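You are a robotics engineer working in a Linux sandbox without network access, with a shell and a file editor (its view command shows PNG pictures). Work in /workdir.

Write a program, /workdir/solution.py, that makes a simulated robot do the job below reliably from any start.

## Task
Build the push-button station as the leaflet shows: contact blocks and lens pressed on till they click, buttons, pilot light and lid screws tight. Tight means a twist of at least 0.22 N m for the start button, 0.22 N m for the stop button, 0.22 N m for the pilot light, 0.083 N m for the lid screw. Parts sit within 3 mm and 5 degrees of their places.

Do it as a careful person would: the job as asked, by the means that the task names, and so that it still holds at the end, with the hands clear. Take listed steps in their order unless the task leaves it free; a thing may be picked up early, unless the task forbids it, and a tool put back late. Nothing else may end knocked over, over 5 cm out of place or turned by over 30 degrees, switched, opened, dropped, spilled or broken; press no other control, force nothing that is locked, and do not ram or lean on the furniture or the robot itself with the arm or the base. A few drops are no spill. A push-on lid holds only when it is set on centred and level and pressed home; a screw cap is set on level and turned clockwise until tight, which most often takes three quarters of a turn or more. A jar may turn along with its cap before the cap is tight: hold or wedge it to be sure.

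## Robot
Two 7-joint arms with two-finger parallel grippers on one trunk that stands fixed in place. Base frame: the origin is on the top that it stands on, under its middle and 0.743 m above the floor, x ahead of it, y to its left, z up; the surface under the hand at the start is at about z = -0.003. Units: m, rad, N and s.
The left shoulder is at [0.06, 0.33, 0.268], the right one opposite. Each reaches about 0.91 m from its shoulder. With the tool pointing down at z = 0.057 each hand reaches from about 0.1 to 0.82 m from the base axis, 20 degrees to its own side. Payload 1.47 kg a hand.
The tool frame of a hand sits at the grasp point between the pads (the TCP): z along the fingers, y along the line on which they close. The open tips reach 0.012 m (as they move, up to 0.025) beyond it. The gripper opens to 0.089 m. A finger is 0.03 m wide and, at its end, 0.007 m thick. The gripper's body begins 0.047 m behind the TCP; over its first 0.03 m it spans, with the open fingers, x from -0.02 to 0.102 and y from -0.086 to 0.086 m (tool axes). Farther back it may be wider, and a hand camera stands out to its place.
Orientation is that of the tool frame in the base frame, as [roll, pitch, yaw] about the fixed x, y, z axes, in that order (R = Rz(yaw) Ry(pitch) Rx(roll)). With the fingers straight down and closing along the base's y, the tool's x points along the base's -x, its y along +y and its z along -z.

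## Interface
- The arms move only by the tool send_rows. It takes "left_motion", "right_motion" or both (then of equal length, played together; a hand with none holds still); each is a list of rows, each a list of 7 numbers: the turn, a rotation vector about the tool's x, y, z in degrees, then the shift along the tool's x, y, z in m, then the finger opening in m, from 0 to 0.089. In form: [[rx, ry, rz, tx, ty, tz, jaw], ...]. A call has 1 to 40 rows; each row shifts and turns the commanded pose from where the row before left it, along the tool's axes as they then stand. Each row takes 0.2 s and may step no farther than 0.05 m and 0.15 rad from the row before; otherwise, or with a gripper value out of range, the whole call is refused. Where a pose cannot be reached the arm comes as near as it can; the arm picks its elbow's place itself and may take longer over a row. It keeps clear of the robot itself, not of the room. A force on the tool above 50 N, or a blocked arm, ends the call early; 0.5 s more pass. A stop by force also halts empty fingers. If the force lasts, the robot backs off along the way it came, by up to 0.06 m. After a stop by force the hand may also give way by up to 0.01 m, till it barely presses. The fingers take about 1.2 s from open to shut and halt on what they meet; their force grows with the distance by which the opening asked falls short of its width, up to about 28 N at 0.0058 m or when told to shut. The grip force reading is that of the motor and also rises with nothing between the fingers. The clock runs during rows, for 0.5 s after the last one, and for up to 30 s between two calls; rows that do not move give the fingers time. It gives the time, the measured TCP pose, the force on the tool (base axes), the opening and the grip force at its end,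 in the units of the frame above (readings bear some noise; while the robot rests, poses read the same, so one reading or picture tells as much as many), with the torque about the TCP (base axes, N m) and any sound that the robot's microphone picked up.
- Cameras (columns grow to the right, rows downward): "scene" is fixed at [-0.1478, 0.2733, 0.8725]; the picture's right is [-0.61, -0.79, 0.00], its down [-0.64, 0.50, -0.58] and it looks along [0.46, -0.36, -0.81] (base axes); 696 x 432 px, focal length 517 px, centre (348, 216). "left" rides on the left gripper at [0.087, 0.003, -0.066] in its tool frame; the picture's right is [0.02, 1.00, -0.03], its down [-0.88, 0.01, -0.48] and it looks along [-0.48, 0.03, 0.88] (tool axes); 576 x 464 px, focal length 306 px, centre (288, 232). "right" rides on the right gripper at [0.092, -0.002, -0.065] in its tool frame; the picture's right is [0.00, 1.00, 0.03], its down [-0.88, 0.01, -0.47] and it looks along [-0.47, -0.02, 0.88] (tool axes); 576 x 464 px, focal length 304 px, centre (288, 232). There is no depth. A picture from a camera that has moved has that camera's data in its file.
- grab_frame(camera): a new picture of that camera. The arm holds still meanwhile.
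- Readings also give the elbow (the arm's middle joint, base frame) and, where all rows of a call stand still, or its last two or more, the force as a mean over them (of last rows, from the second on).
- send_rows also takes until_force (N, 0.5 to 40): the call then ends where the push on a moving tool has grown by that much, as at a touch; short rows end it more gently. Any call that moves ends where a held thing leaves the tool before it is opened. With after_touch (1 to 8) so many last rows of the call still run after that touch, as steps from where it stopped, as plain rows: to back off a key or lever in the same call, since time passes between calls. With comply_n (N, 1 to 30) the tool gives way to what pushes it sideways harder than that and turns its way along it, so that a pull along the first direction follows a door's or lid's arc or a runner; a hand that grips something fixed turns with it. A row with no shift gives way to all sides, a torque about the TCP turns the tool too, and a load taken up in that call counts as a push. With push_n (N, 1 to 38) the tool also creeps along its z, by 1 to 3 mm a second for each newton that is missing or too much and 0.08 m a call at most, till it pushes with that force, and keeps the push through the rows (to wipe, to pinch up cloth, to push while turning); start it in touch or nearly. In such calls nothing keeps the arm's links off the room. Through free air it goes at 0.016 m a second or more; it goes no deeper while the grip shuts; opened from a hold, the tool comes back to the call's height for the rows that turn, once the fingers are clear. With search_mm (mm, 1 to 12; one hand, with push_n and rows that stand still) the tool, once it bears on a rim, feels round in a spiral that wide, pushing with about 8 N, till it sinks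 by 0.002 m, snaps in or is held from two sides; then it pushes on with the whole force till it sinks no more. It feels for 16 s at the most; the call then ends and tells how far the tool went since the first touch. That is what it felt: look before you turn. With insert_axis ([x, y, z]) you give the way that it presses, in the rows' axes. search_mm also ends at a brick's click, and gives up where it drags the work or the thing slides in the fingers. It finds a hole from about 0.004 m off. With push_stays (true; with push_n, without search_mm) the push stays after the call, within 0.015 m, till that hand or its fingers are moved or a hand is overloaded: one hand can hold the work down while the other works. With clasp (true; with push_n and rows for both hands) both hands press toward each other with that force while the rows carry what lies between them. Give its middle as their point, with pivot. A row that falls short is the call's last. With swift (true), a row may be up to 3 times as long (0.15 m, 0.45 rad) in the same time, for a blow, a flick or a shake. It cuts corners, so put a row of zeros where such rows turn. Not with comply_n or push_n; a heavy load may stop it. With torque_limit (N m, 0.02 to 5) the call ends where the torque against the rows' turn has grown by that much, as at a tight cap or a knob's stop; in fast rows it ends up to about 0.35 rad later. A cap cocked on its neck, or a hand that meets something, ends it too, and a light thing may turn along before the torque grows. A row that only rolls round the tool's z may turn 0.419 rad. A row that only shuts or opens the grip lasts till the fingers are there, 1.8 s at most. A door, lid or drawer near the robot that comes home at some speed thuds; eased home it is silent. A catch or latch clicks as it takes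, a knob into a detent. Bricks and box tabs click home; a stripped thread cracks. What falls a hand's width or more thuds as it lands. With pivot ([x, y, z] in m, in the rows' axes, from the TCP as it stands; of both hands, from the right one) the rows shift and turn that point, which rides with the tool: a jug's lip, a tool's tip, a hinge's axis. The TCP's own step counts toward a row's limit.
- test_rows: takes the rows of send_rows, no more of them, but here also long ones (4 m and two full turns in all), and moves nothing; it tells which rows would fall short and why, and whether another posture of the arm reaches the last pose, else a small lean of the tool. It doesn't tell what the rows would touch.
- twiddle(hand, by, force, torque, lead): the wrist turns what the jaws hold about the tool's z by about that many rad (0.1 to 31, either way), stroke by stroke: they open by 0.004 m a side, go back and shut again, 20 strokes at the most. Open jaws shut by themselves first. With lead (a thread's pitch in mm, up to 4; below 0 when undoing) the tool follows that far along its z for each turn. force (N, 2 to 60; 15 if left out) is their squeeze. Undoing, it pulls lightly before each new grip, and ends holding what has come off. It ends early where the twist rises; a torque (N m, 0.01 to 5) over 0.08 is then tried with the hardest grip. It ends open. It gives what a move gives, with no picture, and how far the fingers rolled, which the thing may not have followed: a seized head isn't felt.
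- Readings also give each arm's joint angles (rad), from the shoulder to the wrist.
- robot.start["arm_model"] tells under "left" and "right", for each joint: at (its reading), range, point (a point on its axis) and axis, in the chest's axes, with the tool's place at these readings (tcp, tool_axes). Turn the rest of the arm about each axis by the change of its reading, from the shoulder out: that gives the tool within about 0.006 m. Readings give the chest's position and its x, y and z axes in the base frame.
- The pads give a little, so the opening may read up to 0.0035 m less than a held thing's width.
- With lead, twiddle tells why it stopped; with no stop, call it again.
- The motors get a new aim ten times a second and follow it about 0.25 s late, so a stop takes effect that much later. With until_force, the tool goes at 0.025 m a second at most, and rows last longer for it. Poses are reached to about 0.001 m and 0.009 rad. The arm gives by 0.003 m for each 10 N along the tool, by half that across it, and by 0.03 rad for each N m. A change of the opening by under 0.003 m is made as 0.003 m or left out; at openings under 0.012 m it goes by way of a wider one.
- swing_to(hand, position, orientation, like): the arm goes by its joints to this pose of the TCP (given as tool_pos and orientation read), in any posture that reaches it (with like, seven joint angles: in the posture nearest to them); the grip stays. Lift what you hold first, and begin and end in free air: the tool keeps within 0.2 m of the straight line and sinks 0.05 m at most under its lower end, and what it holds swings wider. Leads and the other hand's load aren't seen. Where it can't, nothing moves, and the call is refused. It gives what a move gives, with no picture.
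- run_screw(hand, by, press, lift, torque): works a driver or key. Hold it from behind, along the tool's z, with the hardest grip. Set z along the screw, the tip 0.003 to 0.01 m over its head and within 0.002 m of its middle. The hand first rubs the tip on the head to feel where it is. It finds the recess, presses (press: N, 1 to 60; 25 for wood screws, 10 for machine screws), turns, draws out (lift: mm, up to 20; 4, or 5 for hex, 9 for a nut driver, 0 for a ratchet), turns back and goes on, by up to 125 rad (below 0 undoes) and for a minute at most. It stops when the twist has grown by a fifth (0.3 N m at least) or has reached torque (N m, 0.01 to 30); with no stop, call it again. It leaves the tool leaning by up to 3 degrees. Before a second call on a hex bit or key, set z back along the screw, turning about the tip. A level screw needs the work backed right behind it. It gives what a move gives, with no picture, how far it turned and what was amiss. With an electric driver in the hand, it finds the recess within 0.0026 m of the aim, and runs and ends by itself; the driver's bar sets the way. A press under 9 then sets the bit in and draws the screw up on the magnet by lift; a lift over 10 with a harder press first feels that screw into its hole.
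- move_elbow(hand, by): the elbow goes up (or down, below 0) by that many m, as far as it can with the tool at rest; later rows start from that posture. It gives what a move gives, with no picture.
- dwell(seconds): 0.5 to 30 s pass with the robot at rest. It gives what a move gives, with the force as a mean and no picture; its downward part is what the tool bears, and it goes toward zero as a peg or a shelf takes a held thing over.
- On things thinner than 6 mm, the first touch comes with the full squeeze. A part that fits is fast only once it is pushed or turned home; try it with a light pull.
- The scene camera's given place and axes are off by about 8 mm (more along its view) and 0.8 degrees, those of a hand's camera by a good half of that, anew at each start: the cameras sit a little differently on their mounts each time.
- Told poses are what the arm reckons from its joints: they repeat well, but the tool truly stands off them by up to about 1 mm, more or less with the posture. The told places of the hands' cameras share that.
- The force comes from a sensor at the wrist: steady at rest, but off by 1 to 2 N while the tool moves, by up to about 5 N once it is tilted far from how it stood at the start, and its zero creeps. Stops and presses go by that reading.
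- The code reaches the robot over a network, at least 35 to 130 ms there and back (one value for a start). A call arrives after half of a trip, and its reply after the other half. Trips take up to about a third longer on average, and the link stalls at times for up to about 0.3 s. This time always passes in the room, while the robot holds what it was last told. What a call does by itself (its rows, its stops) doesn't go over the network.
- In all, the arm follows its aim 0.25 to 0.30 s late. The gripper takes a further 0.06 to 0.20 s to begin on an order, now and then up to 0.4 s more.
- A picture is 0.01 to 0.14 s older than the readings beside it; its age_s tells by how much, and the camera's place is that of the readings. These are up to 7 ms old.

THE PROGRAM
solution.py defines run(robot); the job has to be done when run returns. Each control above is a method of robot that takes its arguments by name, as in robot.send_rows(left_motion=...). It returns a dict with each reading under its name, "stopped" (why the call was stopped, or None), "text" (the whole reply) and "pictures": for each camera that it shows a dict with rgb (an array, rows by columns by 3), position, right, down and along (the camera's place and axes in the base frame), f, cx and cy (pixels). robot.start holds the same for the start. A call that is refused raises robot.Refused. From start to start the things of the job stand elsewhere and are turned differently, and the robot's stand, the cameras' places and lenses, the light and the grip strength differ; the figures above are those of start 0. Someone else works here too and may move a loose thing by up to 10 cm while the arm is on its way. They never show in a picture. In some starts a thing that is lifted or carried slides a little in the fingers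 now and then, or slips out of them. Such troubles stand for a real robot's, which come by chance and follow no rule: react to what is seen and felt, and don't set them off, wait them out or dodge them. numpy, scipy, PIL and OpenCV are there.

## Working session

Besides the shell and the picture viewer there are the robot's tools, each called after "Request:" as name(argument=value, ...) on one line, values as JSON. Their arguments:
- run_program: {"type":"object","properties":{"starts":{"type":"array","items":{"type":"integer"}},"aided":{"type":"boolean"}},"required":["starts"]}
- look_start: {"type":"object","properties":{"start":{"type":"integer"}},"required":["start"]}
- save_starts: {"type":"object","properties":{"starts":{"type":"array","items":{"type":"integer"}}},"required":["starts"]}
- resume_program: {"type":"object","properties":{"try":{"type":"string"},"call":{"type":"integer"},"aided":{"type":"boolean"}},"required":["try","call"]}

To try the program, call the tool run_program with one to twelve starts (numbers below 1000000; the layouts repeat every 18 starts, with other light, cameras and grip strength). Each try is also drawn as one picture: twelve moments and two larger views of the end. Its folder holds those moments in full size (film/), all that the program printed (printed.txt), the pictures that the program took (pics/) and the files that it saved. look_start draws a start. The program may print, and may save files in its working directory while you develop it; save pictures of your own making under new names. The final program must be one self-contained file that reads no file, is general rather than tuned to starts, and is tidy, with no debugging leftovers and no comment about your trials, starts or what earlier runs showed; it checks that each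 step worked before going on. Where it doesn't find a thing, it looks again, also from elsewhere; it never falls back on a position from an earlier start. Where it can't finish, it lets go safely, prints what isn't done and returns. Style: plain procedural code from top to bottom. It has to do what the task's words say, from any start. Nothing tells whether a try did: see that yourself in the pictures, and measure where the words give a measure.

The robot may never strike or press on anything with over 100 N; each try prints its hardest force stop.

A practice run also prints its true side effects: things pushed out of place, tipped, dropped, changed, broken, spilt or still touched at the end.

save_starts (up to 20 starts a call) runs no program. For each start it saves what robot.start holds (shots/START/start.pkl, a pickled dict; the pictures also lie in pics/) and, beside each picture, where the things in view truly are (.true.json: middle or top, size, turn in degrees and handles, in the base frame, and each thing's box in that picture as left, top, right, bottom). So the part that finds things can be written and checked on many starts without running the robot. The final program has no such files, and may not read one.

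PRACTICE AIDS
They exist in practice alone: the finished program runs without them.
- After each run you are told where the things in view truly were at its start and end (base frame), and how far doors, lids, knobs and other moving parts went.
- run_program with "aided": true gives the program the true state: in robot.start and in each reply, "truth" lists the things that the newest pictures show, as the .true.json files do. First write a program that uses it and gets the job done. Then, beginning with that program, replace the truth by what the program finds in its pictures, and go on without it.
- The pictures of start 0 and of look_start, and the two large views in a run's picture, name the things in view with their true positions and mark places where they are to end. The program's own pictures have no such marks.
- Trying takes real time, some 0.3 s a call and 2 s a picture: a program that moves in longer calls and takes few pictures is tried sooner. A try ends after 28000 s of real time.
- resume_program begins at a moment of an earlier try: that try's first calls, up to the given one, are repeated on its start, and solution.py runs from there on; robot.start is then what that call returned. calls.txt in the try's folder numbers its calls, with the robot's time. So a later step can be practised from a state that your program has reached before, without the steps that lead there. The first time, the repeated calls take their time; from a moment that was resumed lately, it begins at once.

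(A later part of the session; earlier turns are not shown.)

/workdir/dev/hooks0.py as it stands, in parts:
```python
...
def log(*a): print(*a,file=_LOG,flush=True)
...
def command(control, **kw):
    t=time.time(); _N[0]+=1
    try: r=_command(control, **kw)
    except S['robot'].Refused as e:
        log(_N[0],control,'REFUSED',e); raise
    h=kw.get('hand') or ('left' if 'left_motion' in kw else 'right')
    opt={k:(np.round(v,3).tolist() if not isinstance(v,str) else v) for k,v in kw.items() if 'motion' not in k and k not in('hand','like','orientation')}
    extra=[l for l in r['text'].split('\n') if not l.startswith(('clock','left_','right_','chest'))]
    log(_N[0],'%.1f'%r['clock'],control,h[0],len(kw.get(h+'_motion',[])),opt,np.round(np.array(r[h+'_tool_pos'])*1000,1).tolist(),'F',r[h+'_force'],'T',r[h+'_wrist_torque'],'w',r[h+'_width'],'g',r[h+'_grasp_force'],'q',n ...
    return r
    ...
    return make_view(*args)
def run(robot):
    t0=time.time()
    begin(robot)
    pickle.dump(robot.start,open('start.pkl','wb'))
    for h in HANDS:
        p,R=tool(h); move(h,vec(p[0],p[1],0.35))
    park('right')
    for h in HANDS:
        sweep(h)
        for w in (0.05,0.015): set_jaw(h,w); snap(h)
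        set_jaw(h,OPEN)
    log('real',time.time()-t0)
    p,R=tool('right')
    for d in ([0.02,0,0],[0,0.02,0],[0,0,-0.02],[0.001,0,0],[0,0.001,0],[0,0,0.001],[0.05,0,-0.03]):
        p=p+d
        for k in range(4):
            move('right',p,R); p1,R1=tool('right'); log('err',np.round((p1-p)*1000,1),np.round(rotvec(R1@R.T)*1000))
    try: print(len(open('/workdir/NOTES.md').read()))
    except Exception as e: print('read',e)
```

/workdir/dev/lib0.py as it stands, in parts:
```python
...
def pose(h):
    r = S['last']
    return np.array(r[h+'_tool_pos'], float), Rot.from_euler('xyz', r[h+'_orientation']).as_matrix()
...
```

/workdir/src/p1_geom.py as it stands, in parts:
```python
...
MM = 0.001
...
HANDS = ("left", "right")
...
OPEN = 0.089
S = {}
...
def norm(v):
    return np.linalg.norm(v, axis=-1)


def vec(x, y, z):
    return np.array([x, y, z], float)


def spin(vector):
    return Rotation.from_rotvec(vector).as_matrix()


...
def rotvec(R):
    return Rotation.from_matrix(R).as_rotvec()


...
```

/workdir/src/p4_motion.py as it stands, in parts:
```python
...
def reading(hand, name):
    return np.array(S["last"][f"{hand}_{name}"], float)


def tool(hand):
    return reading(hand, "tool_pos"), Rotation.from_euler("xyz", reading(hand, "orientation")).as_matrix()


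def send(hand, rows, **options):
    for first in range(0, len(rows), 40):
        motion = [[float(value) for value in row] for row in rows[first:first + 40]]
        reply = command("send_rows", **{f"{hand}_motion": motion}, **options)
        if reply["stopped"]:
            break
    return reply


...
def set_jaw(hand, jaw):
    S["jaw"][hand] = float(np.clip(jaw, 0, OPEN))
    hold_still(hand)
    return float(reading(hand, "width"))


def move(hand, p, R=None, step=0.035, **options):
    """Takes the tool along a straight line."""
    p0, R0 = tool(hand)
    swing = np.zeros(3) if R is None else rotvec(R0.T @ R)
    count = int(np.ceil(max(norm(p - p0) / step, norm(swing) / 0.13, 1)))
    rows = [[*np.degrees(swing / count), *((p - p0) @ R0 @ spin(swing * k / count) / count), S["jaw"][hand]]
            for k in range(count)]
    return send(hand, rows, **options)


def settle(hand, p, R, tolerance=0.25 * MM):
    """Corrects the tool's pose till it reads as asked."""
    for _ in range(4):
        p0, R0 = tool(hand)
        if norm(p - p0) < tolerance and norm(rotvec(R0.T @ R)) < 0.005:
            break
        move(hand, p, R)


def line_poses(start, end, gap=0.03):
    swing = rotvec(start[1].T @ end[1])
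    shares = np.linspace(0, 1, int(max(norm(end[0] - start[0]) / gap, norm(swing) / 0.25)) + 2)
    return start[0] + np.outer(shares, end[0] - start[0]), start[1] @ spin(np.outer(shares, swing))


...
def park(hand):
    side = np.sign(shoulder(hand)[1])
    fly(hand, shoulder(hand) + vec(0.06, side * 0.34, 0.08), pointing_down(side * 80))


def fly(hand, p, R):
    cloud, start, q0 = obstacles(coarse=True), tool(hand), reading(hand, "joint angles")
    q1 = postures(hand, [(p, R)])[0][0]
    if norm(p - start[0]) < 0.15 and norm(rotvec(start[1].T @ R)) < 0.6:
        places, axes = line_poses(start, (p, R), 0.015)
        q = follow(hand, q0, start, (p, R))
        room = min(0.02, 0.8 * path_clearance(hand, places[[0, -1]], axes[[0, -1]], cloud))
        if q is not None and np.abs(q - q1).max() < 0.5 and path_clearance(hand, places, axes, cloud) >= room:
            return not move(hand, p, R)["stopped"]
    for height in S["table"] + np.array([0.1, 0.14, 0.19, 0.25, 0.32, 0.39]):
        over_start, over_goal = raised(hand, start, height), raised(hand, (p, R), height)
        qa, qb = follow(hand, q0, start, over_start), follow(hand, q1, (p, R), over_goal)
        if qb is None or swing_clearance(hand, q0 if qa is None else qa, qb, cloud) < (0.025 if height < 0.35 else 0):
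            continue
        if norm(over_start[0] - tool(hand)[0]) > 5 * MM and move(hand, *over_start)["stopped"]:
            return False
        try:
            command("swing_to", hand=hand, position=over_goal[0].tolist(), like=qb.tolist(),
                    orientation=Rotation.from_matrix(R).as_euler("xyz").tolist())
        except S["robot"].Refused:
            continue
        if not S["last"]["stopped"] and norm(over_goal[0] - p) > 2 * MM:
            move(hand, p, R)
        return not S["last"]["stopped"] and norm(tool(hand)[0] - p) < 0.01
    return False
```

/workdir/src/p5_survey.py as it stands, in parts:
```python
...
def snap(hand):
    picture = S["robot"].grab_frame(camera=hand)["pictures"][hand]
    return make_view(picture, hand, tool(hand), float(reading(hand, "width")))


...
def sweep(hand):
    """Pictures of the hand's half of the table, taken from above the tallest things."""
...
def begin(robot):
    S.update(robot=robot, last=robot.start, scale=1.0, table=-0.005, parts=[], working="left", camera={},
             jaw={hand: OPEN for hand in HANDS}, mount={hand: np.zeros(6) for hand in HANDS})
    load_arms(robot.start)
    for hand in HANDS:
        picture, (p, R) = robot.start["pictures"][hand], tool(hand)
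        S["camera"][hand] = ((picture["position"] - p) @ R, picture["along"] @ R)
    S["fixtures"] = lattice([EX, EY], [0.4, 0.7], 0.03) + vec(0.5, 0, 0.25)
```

View /workdir/v/a.png

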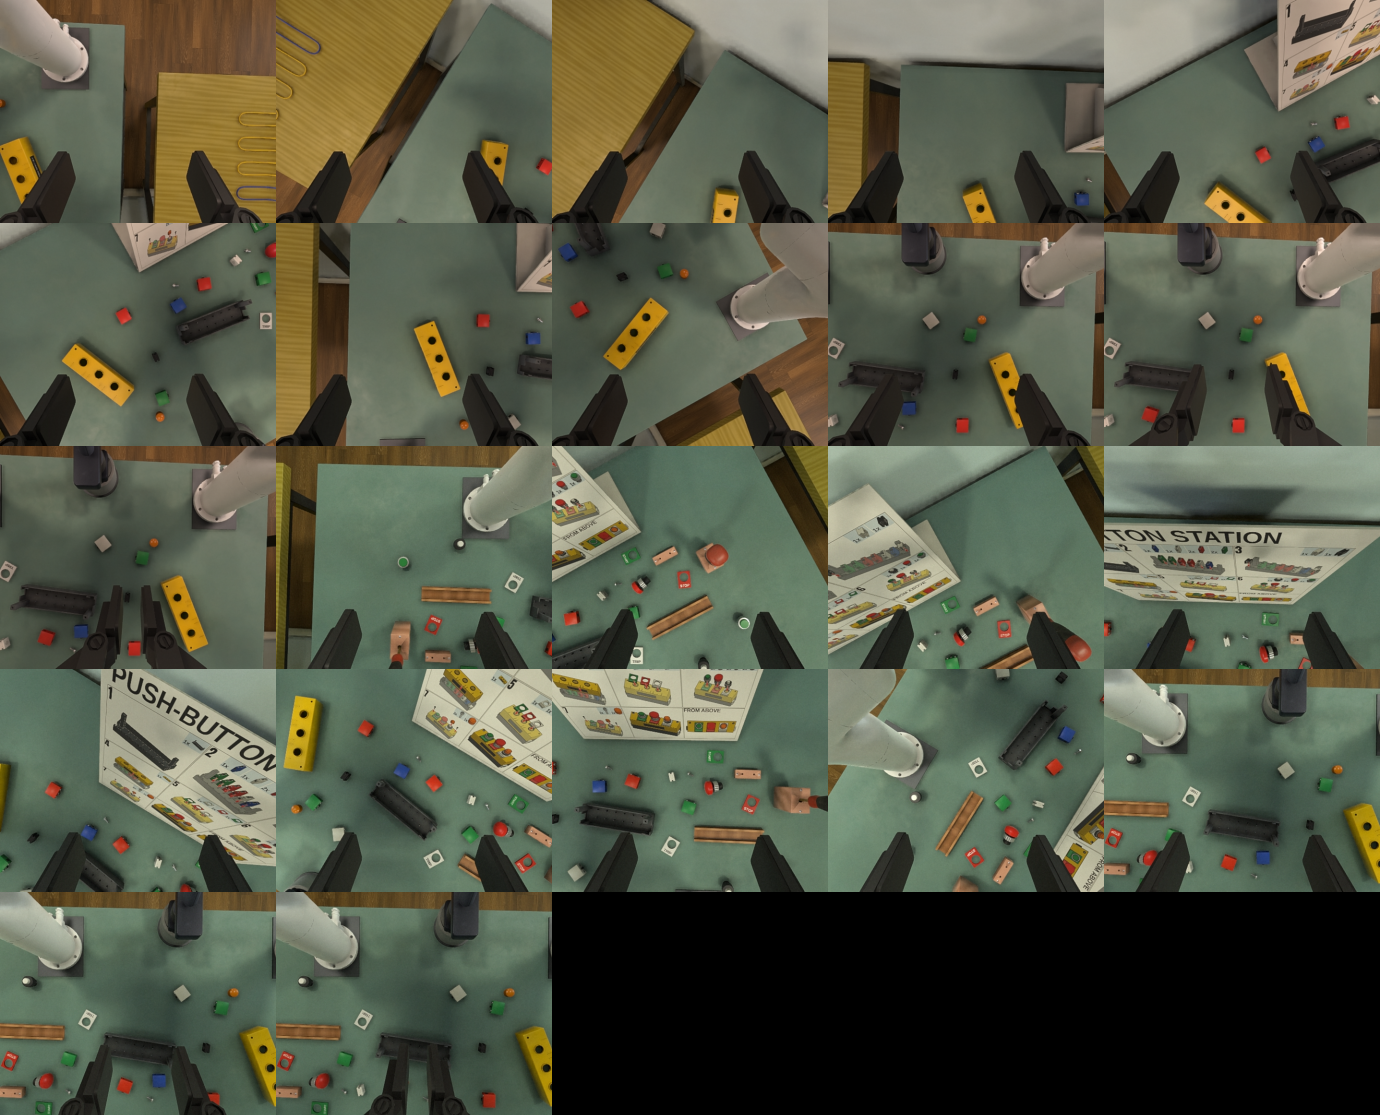

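```bash
cd /workdir/src && python - <<'EOF'
s=open('../dev/hooks0.py').read()
a=s.index('def run(robot)')
open('../dev/hooks_log.py','w').write(s[:a].replace("if not l.startswith(('clock','left_','right_','chest'))","if not l.startswith(('clock','left_','right_','chest','left joints allow','right joints allow'))"))
open('../dev/e1.py','w').write('''
def run(robot):
    begin(robot); h='right'
    def st(tag):
        p1,R1=tool(h); log('E',tag,np.round((p1-c)*1000,1),np.round(rotvec(R1@R.T)*1000),np.round((reading(h,'joint angles')-q0)*1000))
    c,R=tool(h); q0=reading(h,'joint angles')
    def rel(d,n=1,**kw):
        nonlocal c
        d=np.array(d)*MM; c=c+d
        send(h,[[0,0,0,*(d@R/n),OPEN]]*n,**kw); st(str(np.round(d*1000,1))+str(n)+str(kw))
    for k in range(3): rel([0,0,0])
    for k in range(4): rel([0,0,-10]); rel([0,0,0]); rel([0,0,10])
    for k in range(6): rel([0.2,0,0])
    for k in range(6): rel([0,0.05,0])
    for k in range(6): rel([0,0,-3],6)
    for k in range(4): rel([0,0,-3],6,until_force=5)
    for k in range(4): rel([0,0,0],2,push_n=5) if k==3 else rel([0,0,0],3)
''')
EOF
cat p1_geom.py p2_parts.py p3_vision.py p4_motion.py p5_survey.py ../dev/hooks_log.py ../dev/e1.py > ../solution.py
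```

```text
(no output)
```

Request:
run_program(starts=[0], aided=true)

```text
start 0: the program ran to its end; ended at 44 s after 41 calls; force stops 0; side effects: none; picture: runs/008_start0/film.png
truly, at the start (base frame, m): button box base middle [0.339, -0.104, 0.024], turned -98.0 degrees; cable grommet middle [0.334, 0.081, 0.006], turned -97.0 degrees; blanking grommet middle [0.457, -0.252, 0.006], turned -76.0 degrees; button box lid middle [0.373, 0.236, 0.015], turned -158.0 degrees; green legend plate middle [0.515, -0.371, -0.001], turned 177.0 degrees; red legend plate middle [0.384, -0.471, -0.001], turned -113.0 degrees; white legend plate middle [0.262, -0.249, -0.001], turned -119.0 degrees; green contact block middle [0.375, -0.3, 0.003], turned 163.0 degrees; green contact block middle [0.223, 0.121, 0.003], turned 79.0 degrees; red contact block middle [0.477, 0.1, 0.003], turned 89.0 degrees; red contact block middle [0.445, -0.141, 0.003], turned 160.0 degrees; white contact block middle [0.186, 0.012, 0.003], turned 127.0 degrees; blue contact block middle [0.429, -0.046, 0.003], turned -178.0 degrees; start button middle [0.209, -0.556, 0.013], turned -30.0 degrees; stop button middle [0.431, -0.365, 0.014], turned -80.0 degrees; pilot light middle [0.159, -0.406, 0.013], turned 155.0 degrees
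truly, at the end (base frame, m): button box base middle [0.339, -0.104, 0.024], turned -98.0 degrees; cable grommet middle [0.334, 0.081, 0.006], turned -97.0 degrees; blanking grommet middle [0.457, -0.252, 0.006], turned -76.0 degrees; button box lid middle [0.373, 0.236, 0.015], turned -158.0 degrees; green legend plate middle [0.515, -0.371, -0.001], turned 177.0 degrees; red legend plate middle [0.384, -0.471, -0.001], turned -113.0 degrees; white legend plate middle [0.262, -0.249, -0.001], turned -119.0 degrees; green contact block middle [0.375, -0.3, 0.003], turned 163.0 degrees; green contact block middle [0.223, 0.121, 0.003], turned 79.0 degrees; red contact block middle [0.477, 0.1, 0.003], turned 89.0 degrees; red contact block middle [0.445, -0.141, 0.003], turned 160.0 degrees; white contact block middle [0.186, 0.012, 0.003], turned 127.0 degrees; blue contact block middle [0.429, -0.046, 0.003], turned -178.0 degrees; start button middle [0.209, -0.556, 0.013], turned -30.0 degrees; stop button middle [0.431, -0.365, 0.014], turned -80.0 degrees; pilot light middle [0.159, -0.406, 0.013], turned 155.0 degrees
```

```bash
cd /workdir; grep '^E' runs/008_start0/log.txt; tail -3 runs/008_start0/log.txt
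```

```text
E [0. 0. 0.]1{} [ 0.   0.  -0.1] [0. 0. 0.] [ 0. -2.  0.  2.  0.  0.  0.]
E [0. 0. 0.]1{} [ 0.   0.  -0.1] [0. 0. 0.] [ 0. -2.  0.  2.  0.  0.  0.]
E [0. 0. 0.]1{} [ 0.   0.  -0.1] [0. 0. 0.] [ 0. -2.  0.  2.  0.  0.  0.]
E [  0.   0. -10.]1{} [ 0.1  0.3 -0.1] [0. 0. 0.] [ -5.  -5.  -8.  31.  -7. -26.   2.]
E [0. 0. 0.]1{} [0.  0.4 0. ] [0. 0. 0.] [ -5.  -7.  -7.  31.  -7. -26.   2.]
E [ 0.  0. 10.]1{} [-0.2  0.6 -0.3] [-0. -2.  0.] [-1. -2.  2.  2.  2. -2. -2.]
E [  0.   0. -10.]1{} [0.3 0.5 0.2] [0. 0. 0.] [ -7.  -3.  -7.  29.  -5. -26.   2.]
E [0. 0. 0.]1{} [0.1 0.6 0.3] [0. 0. 0.] [ -5.  -5.  -5.  29.  -5. -26.   2.]
E [ 0.  0. 10.]1{} [-0.2  0.4  0.1] [-0. -2.  0.] [-3.  0.  4.  2.  4. -2. -2.]
E [  0.   0. -10.]1{} [0.  0.4 0. ] [0. 0. 0.] [ -8.  -3.  -5.  31.  -3. -26.   0.]
E [0. 0. 0.]1{} [-0.1  0.6  0.3] [-0. -2.  0.] [ -8.  -3.  -5.  31.  -3. -26.   0.]
E [ 0.  0. 10.]1{} [-0.5  0.4  0. ] [-0. -2.  0.] [-7.  0.  6.  3.  4. -2. -3.]
E [  0.   0. -10.]1{} [-0.3  0.3 -0.1] [0. 0. 0.] [-10.  -3.  -3.  31.  -3. -26.   0.]
E [0. 0. 0.]1{} [-0.4  0.4  0. ] [-0. -2.  0.] [-10.  -5.  -3.  33.  -3. -26.   0.]
E [ 0.  0. 10.]1{} [-0.6  0.5  0.3] [-0. -2.  0.] [-8.  0.  7.  2.  6. -2. -3.]
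E [0.2 0.  0. ]1{} [ 0.1 -0.1 -0.1] [0. 0. 0.] [-8.  4.  4.  0.  6. -2. -5.]
E [0.2 0.  0. ]1{} [-0.2  0.   0. ] [0. 0. 0.] [-8.  2.  4.  0.  6. -2. -5.]
E [0.2 0.  0. ]1{} [0.2 0.5 0.1] [0. 0. 0.] [-7.  5.  4.  0.  6. -4. -5.]
E [0.2 0.  0. ]1{} [0.  0.5 0.1] [0. 0. 0.] [-7.  5.  4.  0.  6. -4. -5.]
E [0.2 0.  0. ]1{} [-0.2  0.5  0.1] [0. 0. 0.] [-7.  5.  4.  0.  6. -4. -5.]
E [0.2 0.  0. ]1{} [-0.4  0.5  0.1] [0. 0. 0.] [-7.  5.  4.  0.  6. -4. -5.]
E [0. 0. 0.]1{} [-0.4  0.5  0.1] [0. 0. 0.] [-7.  5.  4.  0.  6. -4. -5.]
E [0. 0. 0.]1{} [-0.4  0.4  0.1] [0. 0. 0.] [-7.  5.  4.  0.  6. -4. -5.]
E [0. 0. 0.]1{} [-0.4  0.4  0.1] [0. 0. 0.] [-7.  5.  4.  0.  6. -4. -5.]
E [0. 0. 0.]1{} [-0.4  0.3  0.1] [0. 0. 0.] [-7.  5.  4.  0.  6. -4. -5.]
E [0. 0. 0.]1{} [-0.4  0.3  0.1] [0. 0. 0.] [-7.  5.  4.  0.  6. -4. -5.]
E [0. 0. 0.]1{} [-0.4  0.2  0.1] [0. 0. 0.] [-7.  5.  4.  0.  6. -4. -5.]
E [ 0.  0. -3.]6{} [-0.1  0.1  0.3] [0. 0. 0.] [ -8.   5.   0.   7.   4. -11.  -5.]
E [ 0.  0. -3.]6{} [-0.3 -0.2 -0.2] [0. 0. 0.] [-10.   2.  -3.  17.   0. -19.  -5.]
E [ 0.  0. -3.]6{} [-0.2  0.1  0.3] [0. 0. 0.] [-10.   2.  -5.  24.  -1. -26.  -5.]
E [ 0.  0. -3.]6{} [ 0.1 -0.2  0.3] [0. 0. 0.] [-12.   0.  -7.  33.  -3. -33.  -5.]
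E [ 0.  0. -3.]6{} [-0.3 -0.5 -0.3] [0. 0. 0.] [-14.  -2. -10.  45.  -7. -42.  -3.]
E [ 0.  0. -3.]6{} [-0.1 -0.3  0.5] [0. 0. 0.] [-15.  -3. -12.  50.  -8. -47.  -3.]
E [ 0.  0. -3.]6{'until_force': 5} [ 0.2 -0.5  0.3] [0. 0. 0.] [-15.  -3. -15.  59. -10. -56.  -3.]
E [ 0.  0. -3.]6{'until_force': 5} [-0.1 -0.5  0.3] [0. 0. 0.] [-17.  -5. -17.  70. -14. -65.  -2.]
E [ 0.  0. -3.]6{'until_force': 5} [-0.1 -0.6 -0.3] [0. 0. 0.] [-19.  -7. -21.  80. -15. -73.  -2.]
E [ 0.  0. -3.]6{'until_force': 5} [ 0.  -0.2  0.1] [0. 0. 0.] [-19.  -7. -22.  87. -17. -80.  -2.]
E [0. 0. 0.]3{} [ 0.  -0.2  0.2] [0. 0. 0.] [-19.  -7. -22.  87. -17. -80.  -2.]
E [0. 0. 0.]3{} [ 0.  -0.2  0.2] [0. 0. 0.] [-19.  -7. -22.  87. -17. -80.  -2.]
E [0. 0. 0.]3{} [ 0.  -0.2  0.2] [0. 0. 0.] [-19.  -7. -22.  87. -17. -80.  -2.]
E [0. 0. 0.]2{'push_n': 5} [ 0.2  0.  -4.4] [0. 0. 0.] [-21.  -7. -28.  99. -21. -93.   0.]
E [0. 0. 0.]3{} [ 0.  -0.2  0.2] [0. 0. 0.] [-19.  -7. -22.  87. -17. -80.  -2.]
41 43.6 send_rows r 2 {'push_n': 5} [369.1, -280.8, 297.7] F [-0.1, 0.1, 0.3] T [-0.02, -0.01, 0.01] w 0.0888 g 0.0 q [1.1, -0.8, -0.6, 2.3, -0.4, 1.5, -2.5]
E [0. 0. 0.]2{'push_n': 5} [ 0.2  0.  -4.4] [0. 0. 0.] [-21.  -7. -28.  99. -21. -93.   0.]
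```

```bash
cd /workdir/src
python - <<'EOF'
s=open('p4_motion.py').read()
a=s.index('def settle'); b=s.index('def line_poses')
s=s[:a]+s[b:]
s=s.replace('''    """Takes the tool along a straight line."""
    p0, R0 = tool(hand)
''','''    """Takes the tool along a straight line."""
    p0, R0 = aim(hand)
''').replace('''            for k in range(count)]
    return send(hand, rows, **options)
''','''            for k in range(count)]
    S["aim"][hand] = p, R0 if R is None else R
    return send(hand, rows, **options)
''').replace('''def send(hand''','''def aim(hand):
    """The pose from which the next row starts: the last one asked, unless the tool reads otherwise."""
    (p, R), (p0, R0) = tool(hand), S["aim"].get(hand, tool(hand))
    if norm(p - p0) > 1.3 * MM or norm(rotvec(R0.T @ R)) > 0.012:
        return p, R
    return p0 + 0.3 * (p - p0), R0 @ spin(0.3 * rotvec(R0.T @ R))


def send(hand''').replace('''            continue
        if not S["last"]["stopped"] and''','''            continue
        S["aim"][hand] = over_goal
        if not S["last"]["stopped"] and''')
open('p4_motion.py','w').write(s)
s=open('p5_survey.py').read()
s=s.replace('camera={},','camera={}, aim={},')
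open('p5_survey.py','w').write(s)
open('../dev/e2.py','w').write('''
def run(robot):
    begin(robot)
    pickle.dump(robot.start,open('start.pkl','wb'))
    for h in HANDS:
        p,R=tool(h); move(h,vec(p[0],p[1],0.35))
    park('right')
    for h in HANDS:
        sweep(h)
        for w in (0.05,0.015): set_jaw(h,w); snap(h)
        set_jaw(h,OPEN)
''')
EOF
cat p1_geom.py p2_parts.py p3_vision.py p4_motion.py p5_survey.py ../dev/hooks_log.py ../dev/e2.py > ../solution.py
```

```text
(no output)
```

Request:
run_program(starts=[1,2,3,4,5,6,7,11,12,13,14,17], aided=true)

```text
start 1: the program ran to its end; ended at 66 s after 53 calls; force stops 0; side effects: none; picture: runs/009_start1/film.png
truly, at the start (base frame, m): button box base middle [0.315, 0.086, 0.025], turned -82.0 degrees; cable grommet middle [0.171, -0.004, 0.005], turned -8.0 degrees; blanking grommet middle [0.109, 0.25, 0.005], turned 166.0 degrees; button box lid middle [0.165, 0.499, 0.015], turned 175.0 degrees; green legend plate middle [0.115, 0.042, -0.002], turned 178.0 degrees; red legend plate middle [0.199, 0.2, -0.002], turned -40.0 degrees; white legend plate middle [0.126, -0.091, -0.002], turned -2.0 degrees; green contact block middle [0.106, 0.173, 0.002], turned 90.0 degrees; green contact block middle [0.479, 0.354, 0.002], turned -168.0 degrees; red contact block middle [0.274, 0.344, 0.002], turned 141.0 degrees; red contact block middle [0.449, 0.128, 0.002], turned 69.0 degrees; white contact block middle [0.226, 0.398, 0.002], turned -26.0 degrees; blue contact block middle [0.39, 0.352, 0.002], turned 162.0 degrees; start button middle [0.204, 0.115, 0.012], turned -74.0 degrees; stop button middle [0.42, -0.005, 0.014], turned 174.0 degrees; pilot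 light middle [0.36, 0.274, 0.013], turned -61.0 degrees
truly, at the end (base frame, m): button box base middle [0.315, 0.086, 0.025], turned -82.0 degrees; cable grommet middle [0.171, -0.004, 0.005], turned -8.0 degrees; blanking grommet middle [0.109, 0.25, 0.005], turned 166.0 degrees; button box lid middle [0.165, 0.499, 0.015], turned 175.0 degrees; green legend plate middle [0.115, 0.042, -0.002], turned 178.0 degrees; red legend plate middle [0.199, 0.2, -0.002], turned -40.0 degrees; white legend plate middle [0.126, -0.091, -0.002], turned -2.0 degrees; green contact block middle [0.106, 0.173, 0.002], turned 90.0 degrees; green contact block middle [0.479, 0.354, 0.002], turned -168.0 degrees; red contact block middle [0.274, 0.344, 0.002], turned 141.0 degrees; red contact block middle [0.449, 0.128, 0.002], turned 69.0 degrees; white contact block middle [0.226, 0.398, 0.002], turned -26.0 degrees; blue contact block middle [0.39, 0.352, 0.002], turned 162.0 degrees; start button middle [0.204, 0.115, 0.012], turned -74.0 degrees; stop button middle [0.42, -0.005, 0.014], turned 174.0 degrees; pilot light middle [0.36, 0.274, 0.013], turned -61.0 degrees

start 2: the program ran to its end; ended at 69 s after 50 calls; force stops 0; side effects: none; picture: runs/009_start2/film.png
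truly, at the start (base frame, m): button box base middle [0.238, -0.035, 0.028], turned 175.0 degrees; cable grommet middle [0.308, 0.045, 0.008], turned 85.0 degrees; blanking grommet middle [0.088, 0.024, 0.008], turned -173.0 degrees; button box lid middle [0.408, 0.105, 0.018], turned -103.0 degrees; green legend plate middle [0.366, -0.303, 0.001], turned -12.0 degrees; white legend plate middle [0.296, -0.389, 0.001], turned 177.0 degrees; green contact block middle [0.26, -0.28, 0.005], turned -167.0 degrees; green contact block middle [0.39, -0.171, 0.005], turned 56.0 degrees; red contact block middle [0.07, -0.218, 0.005], turned -171.0 degrees; red contact block middle [0.335, -0.212, 0.005], turned -59.0 degrees; white contact block middle [0.205, 0.185, 0.005], turned -147.0 degrees; blue contact block middle [0.109, -0.131, 0.005], turned -87.0 degrees; start button middle [0.432, -0.293, 0.016], turned 97.0 degrees; stop button middle [0.215, -0.208, 0.017], turned 170.0 degrees; pilot light middle [0.288, -0.145, 0.016], turned 87.0 degrees; amber lens middle [0.319, 0.274, 0.007], turned 72.0 degrees
truly, at the end (base frame, m): button box base middle [0.238, -0.035, 0.028], turned 175.0 degrees; cable grommet middle [0.308, 0.045, 0.008], turned 85.0 degrees; blanking grommet middle [0.088, 0.024, 0.008], turned -173.0 degrees; button box lid middle [0.408, 0.105, 0.018], turned -103.0 degrees; green legend plate middle [0.366, -0.303, 0.001], turned -12.0 degrees; red legend plate middle [0.101, -0.448, 0.001], turned -153.0 degrees; white legend plate middle [0.296, -0.389, 0.001], turned 177.0 degrees; green contact block middle [0.26, -0.28, 0.005], turned -167.0 degrees; green contact block middle [0.39, -0.171, 0.005], turned 56.0 degrees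; red contact block middle [0.07, -0.218, 0.005], turned -171.0 degrees; red contact block middle [0.335, -0.212, 0.005], turned -59.0 degrees; white contact block middle [0.205, 0.185, 0.005], turned -147.0 degrees; blue contact block middle [0.109, -0.131, 0.005], turned -87.0 degrees; start button middle [0.432, -0.293, 0.016], turned 97.0 degrees; stop button middle [0.215, -0.208, 0.017], turned 170.0 degrees; pilot light middle [0.288, -0.145, 0.016], turned 87.0 degrees

start 3: the program ran to its end; ended at 71 s after 51 calls; force stops 0; side effects: none; picture: runs/009_start3/film.png
truly, at the start (base frame, m): button box base middle [0.371, -0.085, 0.018], turned 35.0 degrees; cable grommet middle [0.368, 0.045, 0.0], turned 108.0 degrees; blanking grommet middle [0.335, 0.333, 0.0], turned -163.0 degrees; button box lid middle [0.409, 0.194, 0.009], turned -91.0 degrees; green legend plate middle [0.373, -0.203, -0.007], turned 53.0 degrees; red legend plate middle [0.149, -0.053, -0.007], turned -37.0 degrees; white legend plate middle [0.201, -0.37, -0.007], turned 82.0 degrees; green contact block middle [0.071, 0.227, -0.003], turned 8.0 degrees; green contact block middle [0.289, 0.126, -0.003], turned -20.0 degrees; red contact block middle [0.196, -0.23, -0.003], turned -2.0 degrees; red contact block middle [0.259, 0.214, -0.003], turned 102.0 degrees; white contact block middle [0.473, -0.241, -0.003], turned 22.0 degrees; blue contact block middle [0.068, 0.15, -0.003], turned 79.0 degrees; start button middle [0.556, -0.334, 0.007], turned 93.0 degrees; stop button middle [0.232, -0.503, 0.008], turned -139.0 degrees; pilot light middle [0.357, -0.439, 0.007], turned -175.0 degrees
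truly, at the end (base frame, m): button box base middle [0.371, -0.085, 0.018], turned 35.0 degrees; cable grommet middle [0.368, 0.045, 0.0], turned 108.0 degrees; blanking grommet middle [0.335, 0.333, 0.0], turned -163.0 degrees; button box lid middle [0.409, 0.194, 0.009], turned -91.0 degrees; green legend plate middle [0.373, -0.203, -0.007], turned 53.0 degrees; red legend plate middle [0.149, -0.053, -0.007], turned -37.0 degrees; white legend plate middle [0.201, -0.37, -0.007], turned 82.0 degrees; green contact block middle [0.071, 0.227, -0.003], turned 8.0 degrees; green contact block middle [0.289, 0.126, -0.003], turned -20.0 degrees; red contact block middle [0.196, -0.23, -0.003], turned -2.0 degrees; red contact block middle [0.259, 0.214, -0.003], turned 102.0 degrees; white contact block middle [0.473, -0.241, -0.003], turned 22.0 degrees; blue contact block middle [0.068, 0.15, -0.003], turned 79.0 degrees; start button middle [0.556, -0.334, 0.007], turned 93.0 degrees; pilot light middle [0.357, -0.439, 0.007], turned -175.0 degrees; amber lens middle [0.214, 0.102, -0.002], turned -123.0 degrees

start 4: the program ran to its end; ended at 70 s after 52 calls; force stops 0; side effects: none; picture: runs/009_start4/film.png
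truly, at the start (base frame, m): button box base middle [0.285, -0.188, 0.018], turned 9.0 degrees; cable grommet middle [0.33, -0.039, 0.001], turned -135.0 degrees; blanking grommet middle [0.249, 0.02, 0.001], turned 161.0 degrees; button box lid middle [0.403, 0.132, 0.01], turned -105.0 degrees; green legend plate middle [0.478, -0.28, -0.005], turned 94.0 degrees; red legend plate middle [0.198, -0.296, -0.005], turned 9.0 degrees; white legend plate middle [0.259, -0.443, -0.005], turned 163.0 degrees; green contact block middle [0.433, -0.194, -0.002], turned 121.0 degrees; green contact block middle [0.167, 0.034, -0.002], turned 119.0 degrees; red contact block middle [0.086, 0.073, -0.002], turned -59.0 degrees; red contact block middle [0.451, -0.042, -0.002], turned 115.0 degrees; white contact block middle [0.348, 0.26, -0.002], turned -42.0 degrees; blue contact block middle [0.131, 0.199, -0.002], turned 54.0 degrees; start button middle [0.601, -0.391, 0.007], turned 74.0 degrees; stop button middle [0.378, -0.502, 0.009], turned -59.0 degrees; pilot light middle [0.293, -0.084, 0.008], turned -72.0 degrees
truly, at the end (base frame, m): button box base middle [0.285, -0.188, 0.018], turned 9.0 degrees; cable grommet middle [0.33, -0.039, 0.001], turned -135.0 degrees; blanking grommet middle [0.249, 0.02, 0.001], turned 161.0 degrees; button box lid middle [0.403, 0.132, 0.01], turned -105.0 degrees; green legend plate middle [0.478, -0.28, -0.005], turned 94.0 degrees; red legend plate middle [0.198, -0.296, -0.005], turned 9.0 degrees; white legend plate middle [0.259, -0.443, -0.005], turned 163.0 degrees; green contact block middle [0.433, -0.194, -0.002], turned 121.0 degrees; green contact block middle [0.167, 0.034, -0.002], turned 119.0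 degrees; red contact block middle [0.086, 0.073, -0.002], turned -59.0 degrees; red contact block middle [0.451, -0.042, -0.002], turned 115.0 degrees; white contact block middle [0.348, 0.26, -0.002], turned -42.0 degrees; blue contact block middle [0.131, 0.199, -0.002], turned 54.0 degrees; stop button middle [0.378, -0.502, 0.009], turned -59.0 degrees; pilot light middle [0.293, -0.084, 0.008], turned -72.0 degrees; amber lens middle [0.249, 0.111, 0.0], turned 86.0 degrees

start 5: the program ran to its end; ended at 67 s after 51 calls; force stops 0; side effects: none; picture: runs/009_start5/film.png
truly, at the start (base frame, m): button box base middle [0.291, -0.168, 0.025], turned -102.0 degrees; cable grommet middle [0.198, -0.269, 0.008], turned 164.0 degrees; blanking grommet middle [0.445, -0.31, 0.008], turned 80.0 degrees; button box lid middle [0.446, 0.022, 0.017], turned -130.0 degrees; green legend plate middle [0.219, -0.432, 0.001], turned -87.0 degrees; red legend plate middle [0.065, -0.47, 0.001], turned -3.0 degrees; white legend plate middle [0.56, -0.546, 0.001], turned 31.0 degrees; green contact block middle [0.246, 0.045, 0.005], turned 81.0 degrees; green contact block middle [0.339, 0.08, 0.005], turned -83.0 degrees; red contact block middle [0.215, -0.206, 0.005], turned -43.0 degrees; red contact block middle [0.454, -0.213, 0.005], turned -30.0 degrees; white contact block middle [0.409, -0.19, 0.005], turned -21.0 degrees; start button middle [0.324, -0.52, 0.014], turned 164.0 degrees; stop button middle [0.404, -0.38, 0.016], turned -28.0 degrees; pilot light middle [0.486, -0.175, 0.015], turned -22.0 degrees; amber lens middle [0.389, -0.574, 0.006], turned -27.0 degrees
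truly, at the end (base frame, m): button box base middle [0.291, -0.168, 0.025], turned -102.0 degrees; cable grommet middle [0.198, -0.269, 0.008], turned 164.0 degrees; blanking grommet middle [0.445, -0.31, 0.008], turned 80.0 degrees; button box lid middle [0.446, 0.022, 0.017], turned -130.0 degrees; green legend plate middle [0.219, -0.432, 0.001], turned -87.0 degrees; red legend plate middle [0.065, -0.47, 0.001], turned -3.0 degrees; white legend plate middle [0.56, -0.546, 0.001], turned 31.0 degrees; green contact block middle [0.246, 0.045, 0.005], turned 81.0 degrees; green contact block middle [0.339, 0.08, 0.005], turned -83.0 degrees; red contact block middle [0.215, -0.206, 0.005], turned -43.0 degrees; red contact block middle [0.454, -0.213, 0.005], turned -30.0 degrees; white contact block middle [0.409, -0.19, 0.005], turned -21.0 degrees; blue contact block middle [0.115, 0.047, 0.005], turned 156.0 degrees; start button middle [0.324, -0.52, 0.014], turned 164.0 degrees; stop button middle [0.404, -0.38, 0.016], turned -28.0 degrees; pilot light middle [0.486, -0.175, 0.015], turned -22.0 degrees

start 6: the program ran to its end; ended at 70 s after 51 calls; force stops 0; side effects: none; picture: runs/009_start6/film.png
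truly, at the start (base frame, m): button box base middle [0.406, -0.062, 0.022], turned 142.0 degrees; cable grommet middle [0.213, -0.023, 0.004], turned 78.0 degrees; blanking grommet middle [0.119, 0.118, 0.004], turned 37.0 degrees; button box lid middle [0.428, 0.149, 0.013], turned 102.0 degrees; green legend plate middle [0.371, -0.165, -0.002], turned -103.0 degrees; red legend plate middle [0.159, -0.408, -0.002], turned 91.0 degrees; white legend plate middle [0.065, -0.234, -0.002], turned 147.0 degrees; green contact block middle [0.308, -0.181, 0.001], turned -48.0 degrees; green contact block middle [0.295, 0.247, 0.001], turned -56.0 degrees; red contact block middle [0.201, 0.291, 0.001], turned 22.0 degrees; red contact block middle [0.326, 0.137, 0.001], turned 152.0 degrees; white contact block middle [0.407, 0.341, 0.001], turned 59.0 degrees; blue contact block middle [0.573, 0.253, 0.001], turned 148.0 degrees; start button middle [0.522, -0.396, 0.011], turned 117.0 degrees; stop button middle [0.388, -0.292, 0.012], turned -17.0 degrees; pilot light middle [0.453, -0.262, 0.012], turned -40.0 degrees
truly, at the end (base frame, m): button box base middle [0.406, -0.062, 0.022], turned 142.0 degrees; cable grommet middle [0.213, -0.023, 0.004], turned 78.0 degrees; blanking grommet middle [0.119, 0.118, 0.004], turned 37.0 degrees; button box lid middle [0.428, 0.149, 0.013], turned 102.0 degrees; green legend plate middle [0.371, -0.165, -0.002], turned -103.0 degrees; red legend plate middle [0.159, -0.408, -0.002], turned 91.0 degrees; white legend plate middle [0.065, -0.234, -0.002], turned 147.0 degrees; green contact block middle [0.308, -0.181, 0.001], turned -48.0 degrees; green contact block middle [0.295, 0.247, 0.001], turned -56.0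 degrees; red contact block middle [0.201, 0.291, 0.001], turned 22.0 degrees; red contact block middle [0.326, 0.137, 0.001], turned 152.0 degrees; white contact block middle [0.407, 0.341, 0.001], turned 59.0 degrees; blue contact block middle [0.573, 0.253, 0.001], turned 148.0 degrees; start button middle [0.522, -0.396, 0.011], turned 117.0 degrees; stop button middle [0.388, -0.292, 0.012], turned -17.0 degrees; pilot light middle [0.453, -0.262, 0.012], turned -40.0 degrees

start 7: the program ran to its end; ended at 71 s after 50 calls; force stops 0; side effects: none; picture: runs/009_start7/film.png
truly, at the start (base frame, m): button box base middle [0.274, 0.199, 0.023], turned 168.0 degrees; cable grommet middle [0.395, 0.083, 0.003], turned -2.0 degrees; blanking grommet middle [0.29, -0.027, 0.003], turned -172.0 degrees; button box lid middle [0.532, 0.334, 0.013], turned -169.0 degrees; green legend plate middle [0.249, -0.376, -0.004], turned 65.0 degrees; red legend plate middle [0.482, 0.015, -0.004], turned -111.0 degrees; white legend plate middle [0.226, -0.083, -0.004], turned -107.0 degrees; green contact block middle [0.503, 0.412, 0.0], turned 18.0 degrees; green contact block middle [0.288, 0.424, 0.0], turned 94.0 degrees; red contact block middle [0.349, 0.285, 0.0], turned 17.0 degrees; red contact block middle [0.471, -0.041, 0.0], turned -111.0 degrees; white contact block middle [0.41, 0.033, 0.0], turned 177.0 degrees; blue contact block middle [0.265, 0.293, 0.0], turned 162.0 degrees; start button middle [0.396, -0.254, 0.01], turned -121.0 degrees; stop button middle [0.487, -0.348, 0.012], turned 36.0 degrees; pilot light middle [0.581, -0.279, 0.011], turned -24.0 degrees
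truly, at the end (base frame, m): button box base middle [0.274, 0.199, 0.023], turned 168.0 degrees; cable grommet middle [0.395, 0.083, 0.003], turned -2.0 degrees; blanking grommet middle [0.29, -0.027, 0.003], turned -172.0 degrees; button box lid middle [0.532, 0.334, 0.013], turned -169.0 degrees; green legend plate middle [0.249, -0.376, -0.004], turned 65.0 degrees; red legend plate middle [0.482, 0.015, -0.004], turned -111.0 degrees; white legend plate middle [0.226, -0.083, -0.004], turned -107.0 degrees; green contact block middle [0.503, 0.412, 0.0], turned 18.0 degrees; green contact block middle [0.288, 0.424, 0.0], turned 94.0 degrees; red contact block middle [0.349, 0.285, 0.0], turned 17.0 degrees; red contact block middle [0.471, -0.041, 0.0], turned -111.0 degrees; white contact block middle [0.41, 0.033, 0.0], turned 177.0 degrees; blue contact block middle [0.265, 0.293, 0.0], turned 162.0 degrees; start button middle [0.396, -0.254, 0.01], turned -121.0 degrees; stop button middle [0.487, -0.348, 0.012], turned 36.0 degrees; pilot light middle [0.581, -0.279, 0.011], turned -24.0 degrees

start 11: the program ran to its end; ended at 61 s after 47 calls; force stops 5, the hardest at 76 N; side effects: none; picture: runs/009_start11/film.png
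truly, at the start (base frame, m): button box base middle [0.442, -0.396, 0.025], turned 122.0 degrees; cable grommet middle [0.446, -0.112, 0.005], turned -33.0 degrees; blanking grommet middle [0.347, 0.1, 0.005], turned -32.0 degrees; button box lid middle [0.292, 0.066, 0.015], turned -38.0 degrees; green legend plate middle [0.594, -0.194, -0.002], turned -67.0 degrees; red legend plate middle [0.351, -0.234, -0.002], turned -105.0 degrees; white legend plate middle [0.854, -0.192, -0.002], turned -147.0 degrees; green contact block middle [0.403, -0.18, 0.002], turned -154.0 degrees; green contact block middle [0.283, -0.007, 0.002], turned 42.0 degrees; red contact block middle [0.355, -0.111, 0.002], turned -30.0 degrees; red contact block middle [0.188, 0.05, 0.002], turned 69.0 degrees; white contact block middle [0.251, -0.161, 0.002], turned 41.0 degrees; blue contact block middle [0.298, -0.349, 0.002], turned 50.0 degrees; start button middle [0.545, -0.54, 0.013], turned -132.0 degrees; stop button middle [0.484, -0.235, 0.014], turned -41.0 degrees; pilot light middle [0.521, -0.092, 0.013], turned 120.0 degrees
truly, at the end (base frame, m): button box base middle [0.442, -0.396, 0.025], turned 122.0 degrees; cable grommet middle [0.446, -0.112, 0.005], turned -33.0 degrees; blanking grommet middle [0.347, 0.1, 0.005], turned -32.0 degrees; button box lid middle [0.292, 0.066, 0.015], turned -38.0 degrees; green legend plate middle [0.594, -0.194, -0.002], turned -67.0 degrees; red legend plate middle [0.351, -0.234, -0.002], turned -105.0 degrees; white legend plate middle [0.854, -0.192, -0.002], turned -147.0 degrees; green contact block middle [0.403, -0.18, 0.002], turned -154.0 degrees; green contact block middle [0.283, -0.007, 0.002], turned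 42.0 degrees; red contact block middle [0.355, -0.111, 0.002], turned -30.0 degrees; red contact block middle [0.188, 0.05, 0.002], turned 69.0 degrees; white contact block middle [0.251, -0.161, 0.002], turned 41.0 degrees; blue contact block middle [0.298, -0.349, 0.002], turned 50.0 degrees; start button middle [0.545, -0.54, 0.013], turned -132.0 degrees; stop button middle [0.484, -0.235, 0.014], turned -41.0 degrees; pilot light middle [0.521, -0.092, 0.013], turned 120.0 degrees

start 12: the program ran to its end; ended at 69 s after 53 calls; force stops 0; side effects: none; picture: runs/009_start12/film.png
truly, at the start (base frame, m): button box base middle [0.375, -0.304, 0.021], turned 150.0 degrees; blanking grommet middle [0.292, -0.09, 0.003], turned 93.0 degrees; button box lid middle [0.46, 0.026, 0.012], turned -72.0 degrees; green legend plate middle [0.219, -0.392, 0.005], turned 100.0 degrees; red legend plate middle [0.17, -0.29, -0.003], turned 66.0 degrees; white legend plate middle [0.335, -0.445, -0.003], turned 138.0 degrees; green contact block middle [0.489, -0.122, 0.0], turned -136.0 degrees; red contact block middle [0.191, -0.146, 0.0], turned 44.0 degrees; red contact block middle [0.348, -0.051, 0.0], turned 24.0 degrees; white contact block middle [0.43, -0.197, 0.0], turned 88.0 degrees; blue contact block middle [0.286, -0.152, 0.0], turned -135.0 degrees; start button middle [0.113, -0.456, 0.01], turned 43.0 degrees; stop button middle [0.23, -0.216, 0.011], turned 149.0 degrees; pilot light middle [0.158, -0.222, 0.011], turned 85.0 degrees; amber lens middle [0.364, -0.126, 0.002], turned -155.0 degrees; lid screw middle [0.433, -0.512, -0.002], turned -7.0 degrees
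truly, at the end (base frame, m): button box base middle [0.375, -0.304, 0.021], turned 150.0 degrees; cable grommet middle [0.193, 0.104, 0.003], turned -73.0 degrees; blanking grommet middle [0.292, -0.09, 0.003], turned 93.0 degrees; button box lid middle [0.46, 0.026, 0.012], turned -72.0 degrees; green legend plate middle [0.219, -0.392, 0.005], turned 100.0 degrees; red legend plate middle [0.17, -0.29, -0.003], turned 66.0 degrees; white legend plate middle [0.335, -0.445, -0.003], turned 138.0 degrees; green contact block middle [0.489, -0.122, 0.0], turned -136.0 degrees; green contact block middle [0.105, 0.12, 0.0], turned 40.0 degrees; red contact block middle [0.191, -0.146, 0.0], turned 44.0 degrees; red contact block middle [0.348, -0.051, 0.0], turned 24.0 degrees; white contact block middle [0.43, -0.197, 0.0], turned 88.0 degrees; blue contact block middle [0.286, -0.152, 0.0], turned -135.0 degrees; start button middle [0.113, -0.456, 0.01], turned 43.0 degrees; stop button middle [0.23, -0.216, 0.011], turned 149.0 degrees; pilot light middle [0.158, -0.222, 0.011], turned 85.0 degrees

start 13: the program ran to its end; ended at 71 s after 53 calls; force stops 0; side effects: none; picture: runs/009_start13/film.png
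truly, at the start (base frame, m): button box base middle [0.184, -0.054, 0.02], turned -114.0 degrees; cable grommet middle [0.234, 0.208, 0.001], turned -115.0 degrees; blanking grommet middle [0.477, 0.338, 0.001], turned 114.0 degrees; button box lid middle [0.411, 0.308, 0.011], turned -96.0 degrees; green legend plate middle [0.357, -0.039, -0.006], turned 134.0 degrees; red legend plate middle [0.413, -0.25, -0.006], turned -72.0 degrees; white legend plate middle [0.463, -0.042, -0.006], turned -180.0 degrees; green contact block middle [0.33, 0.351, -0.002], turned -89.0 degrees; green contact block middle [0.367, 0.04, -0.002], turned 174.0 degrees; red contact block middle [0.287, 0.415, -0.002], turned 18.0 degrees; red contact block middle [0.293, 0.197, -0.002], turned -83.0 degrees; white contact block middle [0.245, 0.347, -0.002], turned 169.0 degrees; blue contact block middle [0.354, 0.115, -0.002], turned -110.0 degrees; stop button middle [0.39, -0.179, 0.009], turned 177.0 degrees; pilot light middle [0.561, -0.26, 0.009], turned 51.0 degrees; amber lens middle [0.351, -0.043, -0.001], turned -63.0 degrees
truly, at the end (base frame, m): button box base middle [0.184, -0.054, 0.02], turned -114.0 degrees; cable grommet middle [0.234, 0.208, 0.001], turned -115.0 degrees; blanking grommet middle [0.477, 0.338, 0.001], turned 114.0 degrees; button box lid middle [0.411, 0.308, 0.011], turned -96.0 degrees; green legend plate middle [0.357, -0.039, -0.006], turned 134.0 degrees; red legend plate middle [0.413, -0.25, -0.006], turned -72.0 degrees; white legend plate middle [0.463, -0.042, -0.006], turned -180.0 degrees; green contact block middle [0.33, 0.351, -0.002], turned -89.0 degrees; green contact block middle [0.367, 0.04, -0.002], turned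 174.0 degrees; red contact block middle [0.287, 0.415, -0.002], turned 18.0 degrees; red contact block middle [0.293, 0.197, -0.002], turned -83.0 degrees; white contact block middle [0.245, 0.347, -0.002], turned 169.0 degrees; blue contact block middle [0.354, 0.115, -0.002], turned -110.0 degrees; start button middle [0.205, -0.234, 0.008], turned 70.0 degrees; stop button middle [0.39, -0.179, 0.009], turned 177.0 degrees; pilot light middle [0.561, -0.26, 0.009], turned 51.0 degrees

start 14: the program ran to its end; ended at 69 s after 51 calls; force stops 0; side effects: none; picture: runs/009_start14/film.png
truly, at the start (base frame, m): button box base middle [0.281, -0.101, 0.022], turned -81.0 degrees; cable grommet middle [0.14, -0.084, 0.004], turned -35.0 degrees; blanking grommet middle [0.206, 0.114, 0.004], turned 154.0 degrees; button box lid middle [0.364, 0.156, 0.013], turned 89.0 degrees; green legend plate middle [0.497, -0.408, -0.004], turned 85.0 degrees; red legend plate middle [0.36, -0.103, -0.004], turned -14.0 degrees; white legend plate middle [0.085, -0.152, -0.004], turned -94.0 degrees; green contact block middle [0.346, -0.03, 0.0], turned -112.0 degrees; red contact block middle [0.439, -0.004, 0.0], turned -140.0 degrees; red contact block middle [0.03, 0.227, 0.0], turned 49.0 degrees; white contact block middle [0.292, 0.115, 0.0], turned -61.0 degrees; blue contact block middle [0.455, -0.292, 0.0], turned -30.0 degrees; start button middle [0.18, -0.401, 0.01], turned -85.0 degrees; stop button middle [0.415, -0.239, 0.012], turned -106.0 degrees; pilot light middle [0.365, -0.412, 0.011], turned 146.0 degrees; amber lens middle [0.213, 0.02, 0.002], turned 125.0 degrees
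truly, at the end (base frame, m): button box base middle [0.281, -0.101, 0.022], turned -81.0 degrees; cable grommet middle [0.14, -0.084, 0.004], turned -35.0 degrees; blanking grommet middle [0.206, 0.114, 0.004], turned 154.0 degrees; button box lid middle [0.364, 0.156, 0.013], turned 89.0 degrees; green legend plate middle [0.497, -0.408, -0.004], turned 85.0 degrees; red legend plate middle [0.36, -0.103, -0.004], turned -14.0 degrees; white legend plate middle [0.085, -0.152, -0.004], turned -94.0 degrees; green contact block middle [0.346, -0.03, 0.0], turned -112.0 degrees; green contact block middle [0.209, 0.234, 0.0], turned 64.0 degrees; red contact block middle [0.439, -0.004, 0.0], turned -140.0 degrees; red contact block middle [0.03, 0.227, 0.0], turned 49.0 degrees; white contact block middle [0.292, 0.115, 0.0], turned -61.0 degrees; blue contact block middle [0.455, -0.292, 0.0], turned -30.0 degrees; start button middle [0.18, -0.401, 0.01], turned -85.0 degrees; stop button middle [0.415, -0.239, 0.012], turned -106.0 degrees; pilot light middle [0.365, -0.412, 0.011], turned 146.0 degrees

start 17: the program ran to its end; ended at 65 s after 52 calls; force stops 0; side effects: none; picture: runs/009_start17/film.png
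truly, at the start (base frame, m): button box base middle [0.409, 0.094, 0.025], turned -23.0 degrees; cable grommet middle [0.243, -0.337, 0.006], turned -131.0 degrees; blanking grommet middle [0.148, 0.289, 0.006], turned 123.0 degrees; button box lid middle [0.248, 0.502, 0.016], turned -152.0 degrees; green legend plate middle [0.244, -0.054, 0.001], turned 7.0 degrees; red legend plate middle [0.206, -0.024, -0.001], turned 157.0 degrees; white legend plate middle [0.255, 0.173, -0.001], turned 101.0 degrees; green contact block middle [0.449, -0.031, 0.002], turned -112.0 degrees; green contact block middle [0.2, 0.253, 0.002], turned 172.0 degrees; red contact block middle [0.346, 0.241, 0.002], turned -150.0 degrees; red contact block middle [0.418, 0.198, 0.002], turned 116.0 degrees; white contact block middle [0.41, 0.392, 0.002], turned -64.0 degrees; blue contact block middle [0.266, 0.299, 0.002], turned -90.0 degrees; start button middle [0.363, -0.055, 0.013], turned 87.0 degrees; stop button middle [0.421, -0.177, 0.014], turned -77.0 degrees; pilot light middle [0.44, -0.098, 0.014], turned -38.0 degrees
truly, at the end (base frame, m): button box base middle [0.409, 0.094, 0.025], turned -23.0 degrees; cable grommet middle [0.243, -0.337, 0.006], turned -131.0 degrees; blanking grommet middle [0.148, 0.289, 0.006], turned 123.0 degrees; button box lid middle [0.248, 0.502, 0.016], turned -152.0 degrees; green legend plate middle [0.244, -0.054, 0.001], turned 7.0 degrees; red legend plate middle [0.206, -0.024, -0.001], turned 157.0 degrees; white legend plate middle [0.255, 0.173, -0.001], turned 101.0 degrees; green contact block middle [0.449, -0.031, 0.002], turned -112.0 degrees; green contact block middle [0.2, 0.253, 0.002], turned 172.0 degrees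; red contact block middle [0.346, 0.241, 0.002], turned -150.0 degrees; red contact block middle [0.418, 0.198, 0.002], turned 116.0 degrees; white contact block middle [0.41, 0.392, 0.002], turned -64.0 degrees; blue contact block middle [0.266, 0.299, 0.002], turned -90.0 degrees; start button middle [0.363, -0.055, 0.013], turned 87.0 degrees; stop button middle [0.421, -0.177, 0.014], turned -77.0 degrees; pilot light middle [0.44, -0.098, 0.014], turned -38.0 degrees
```

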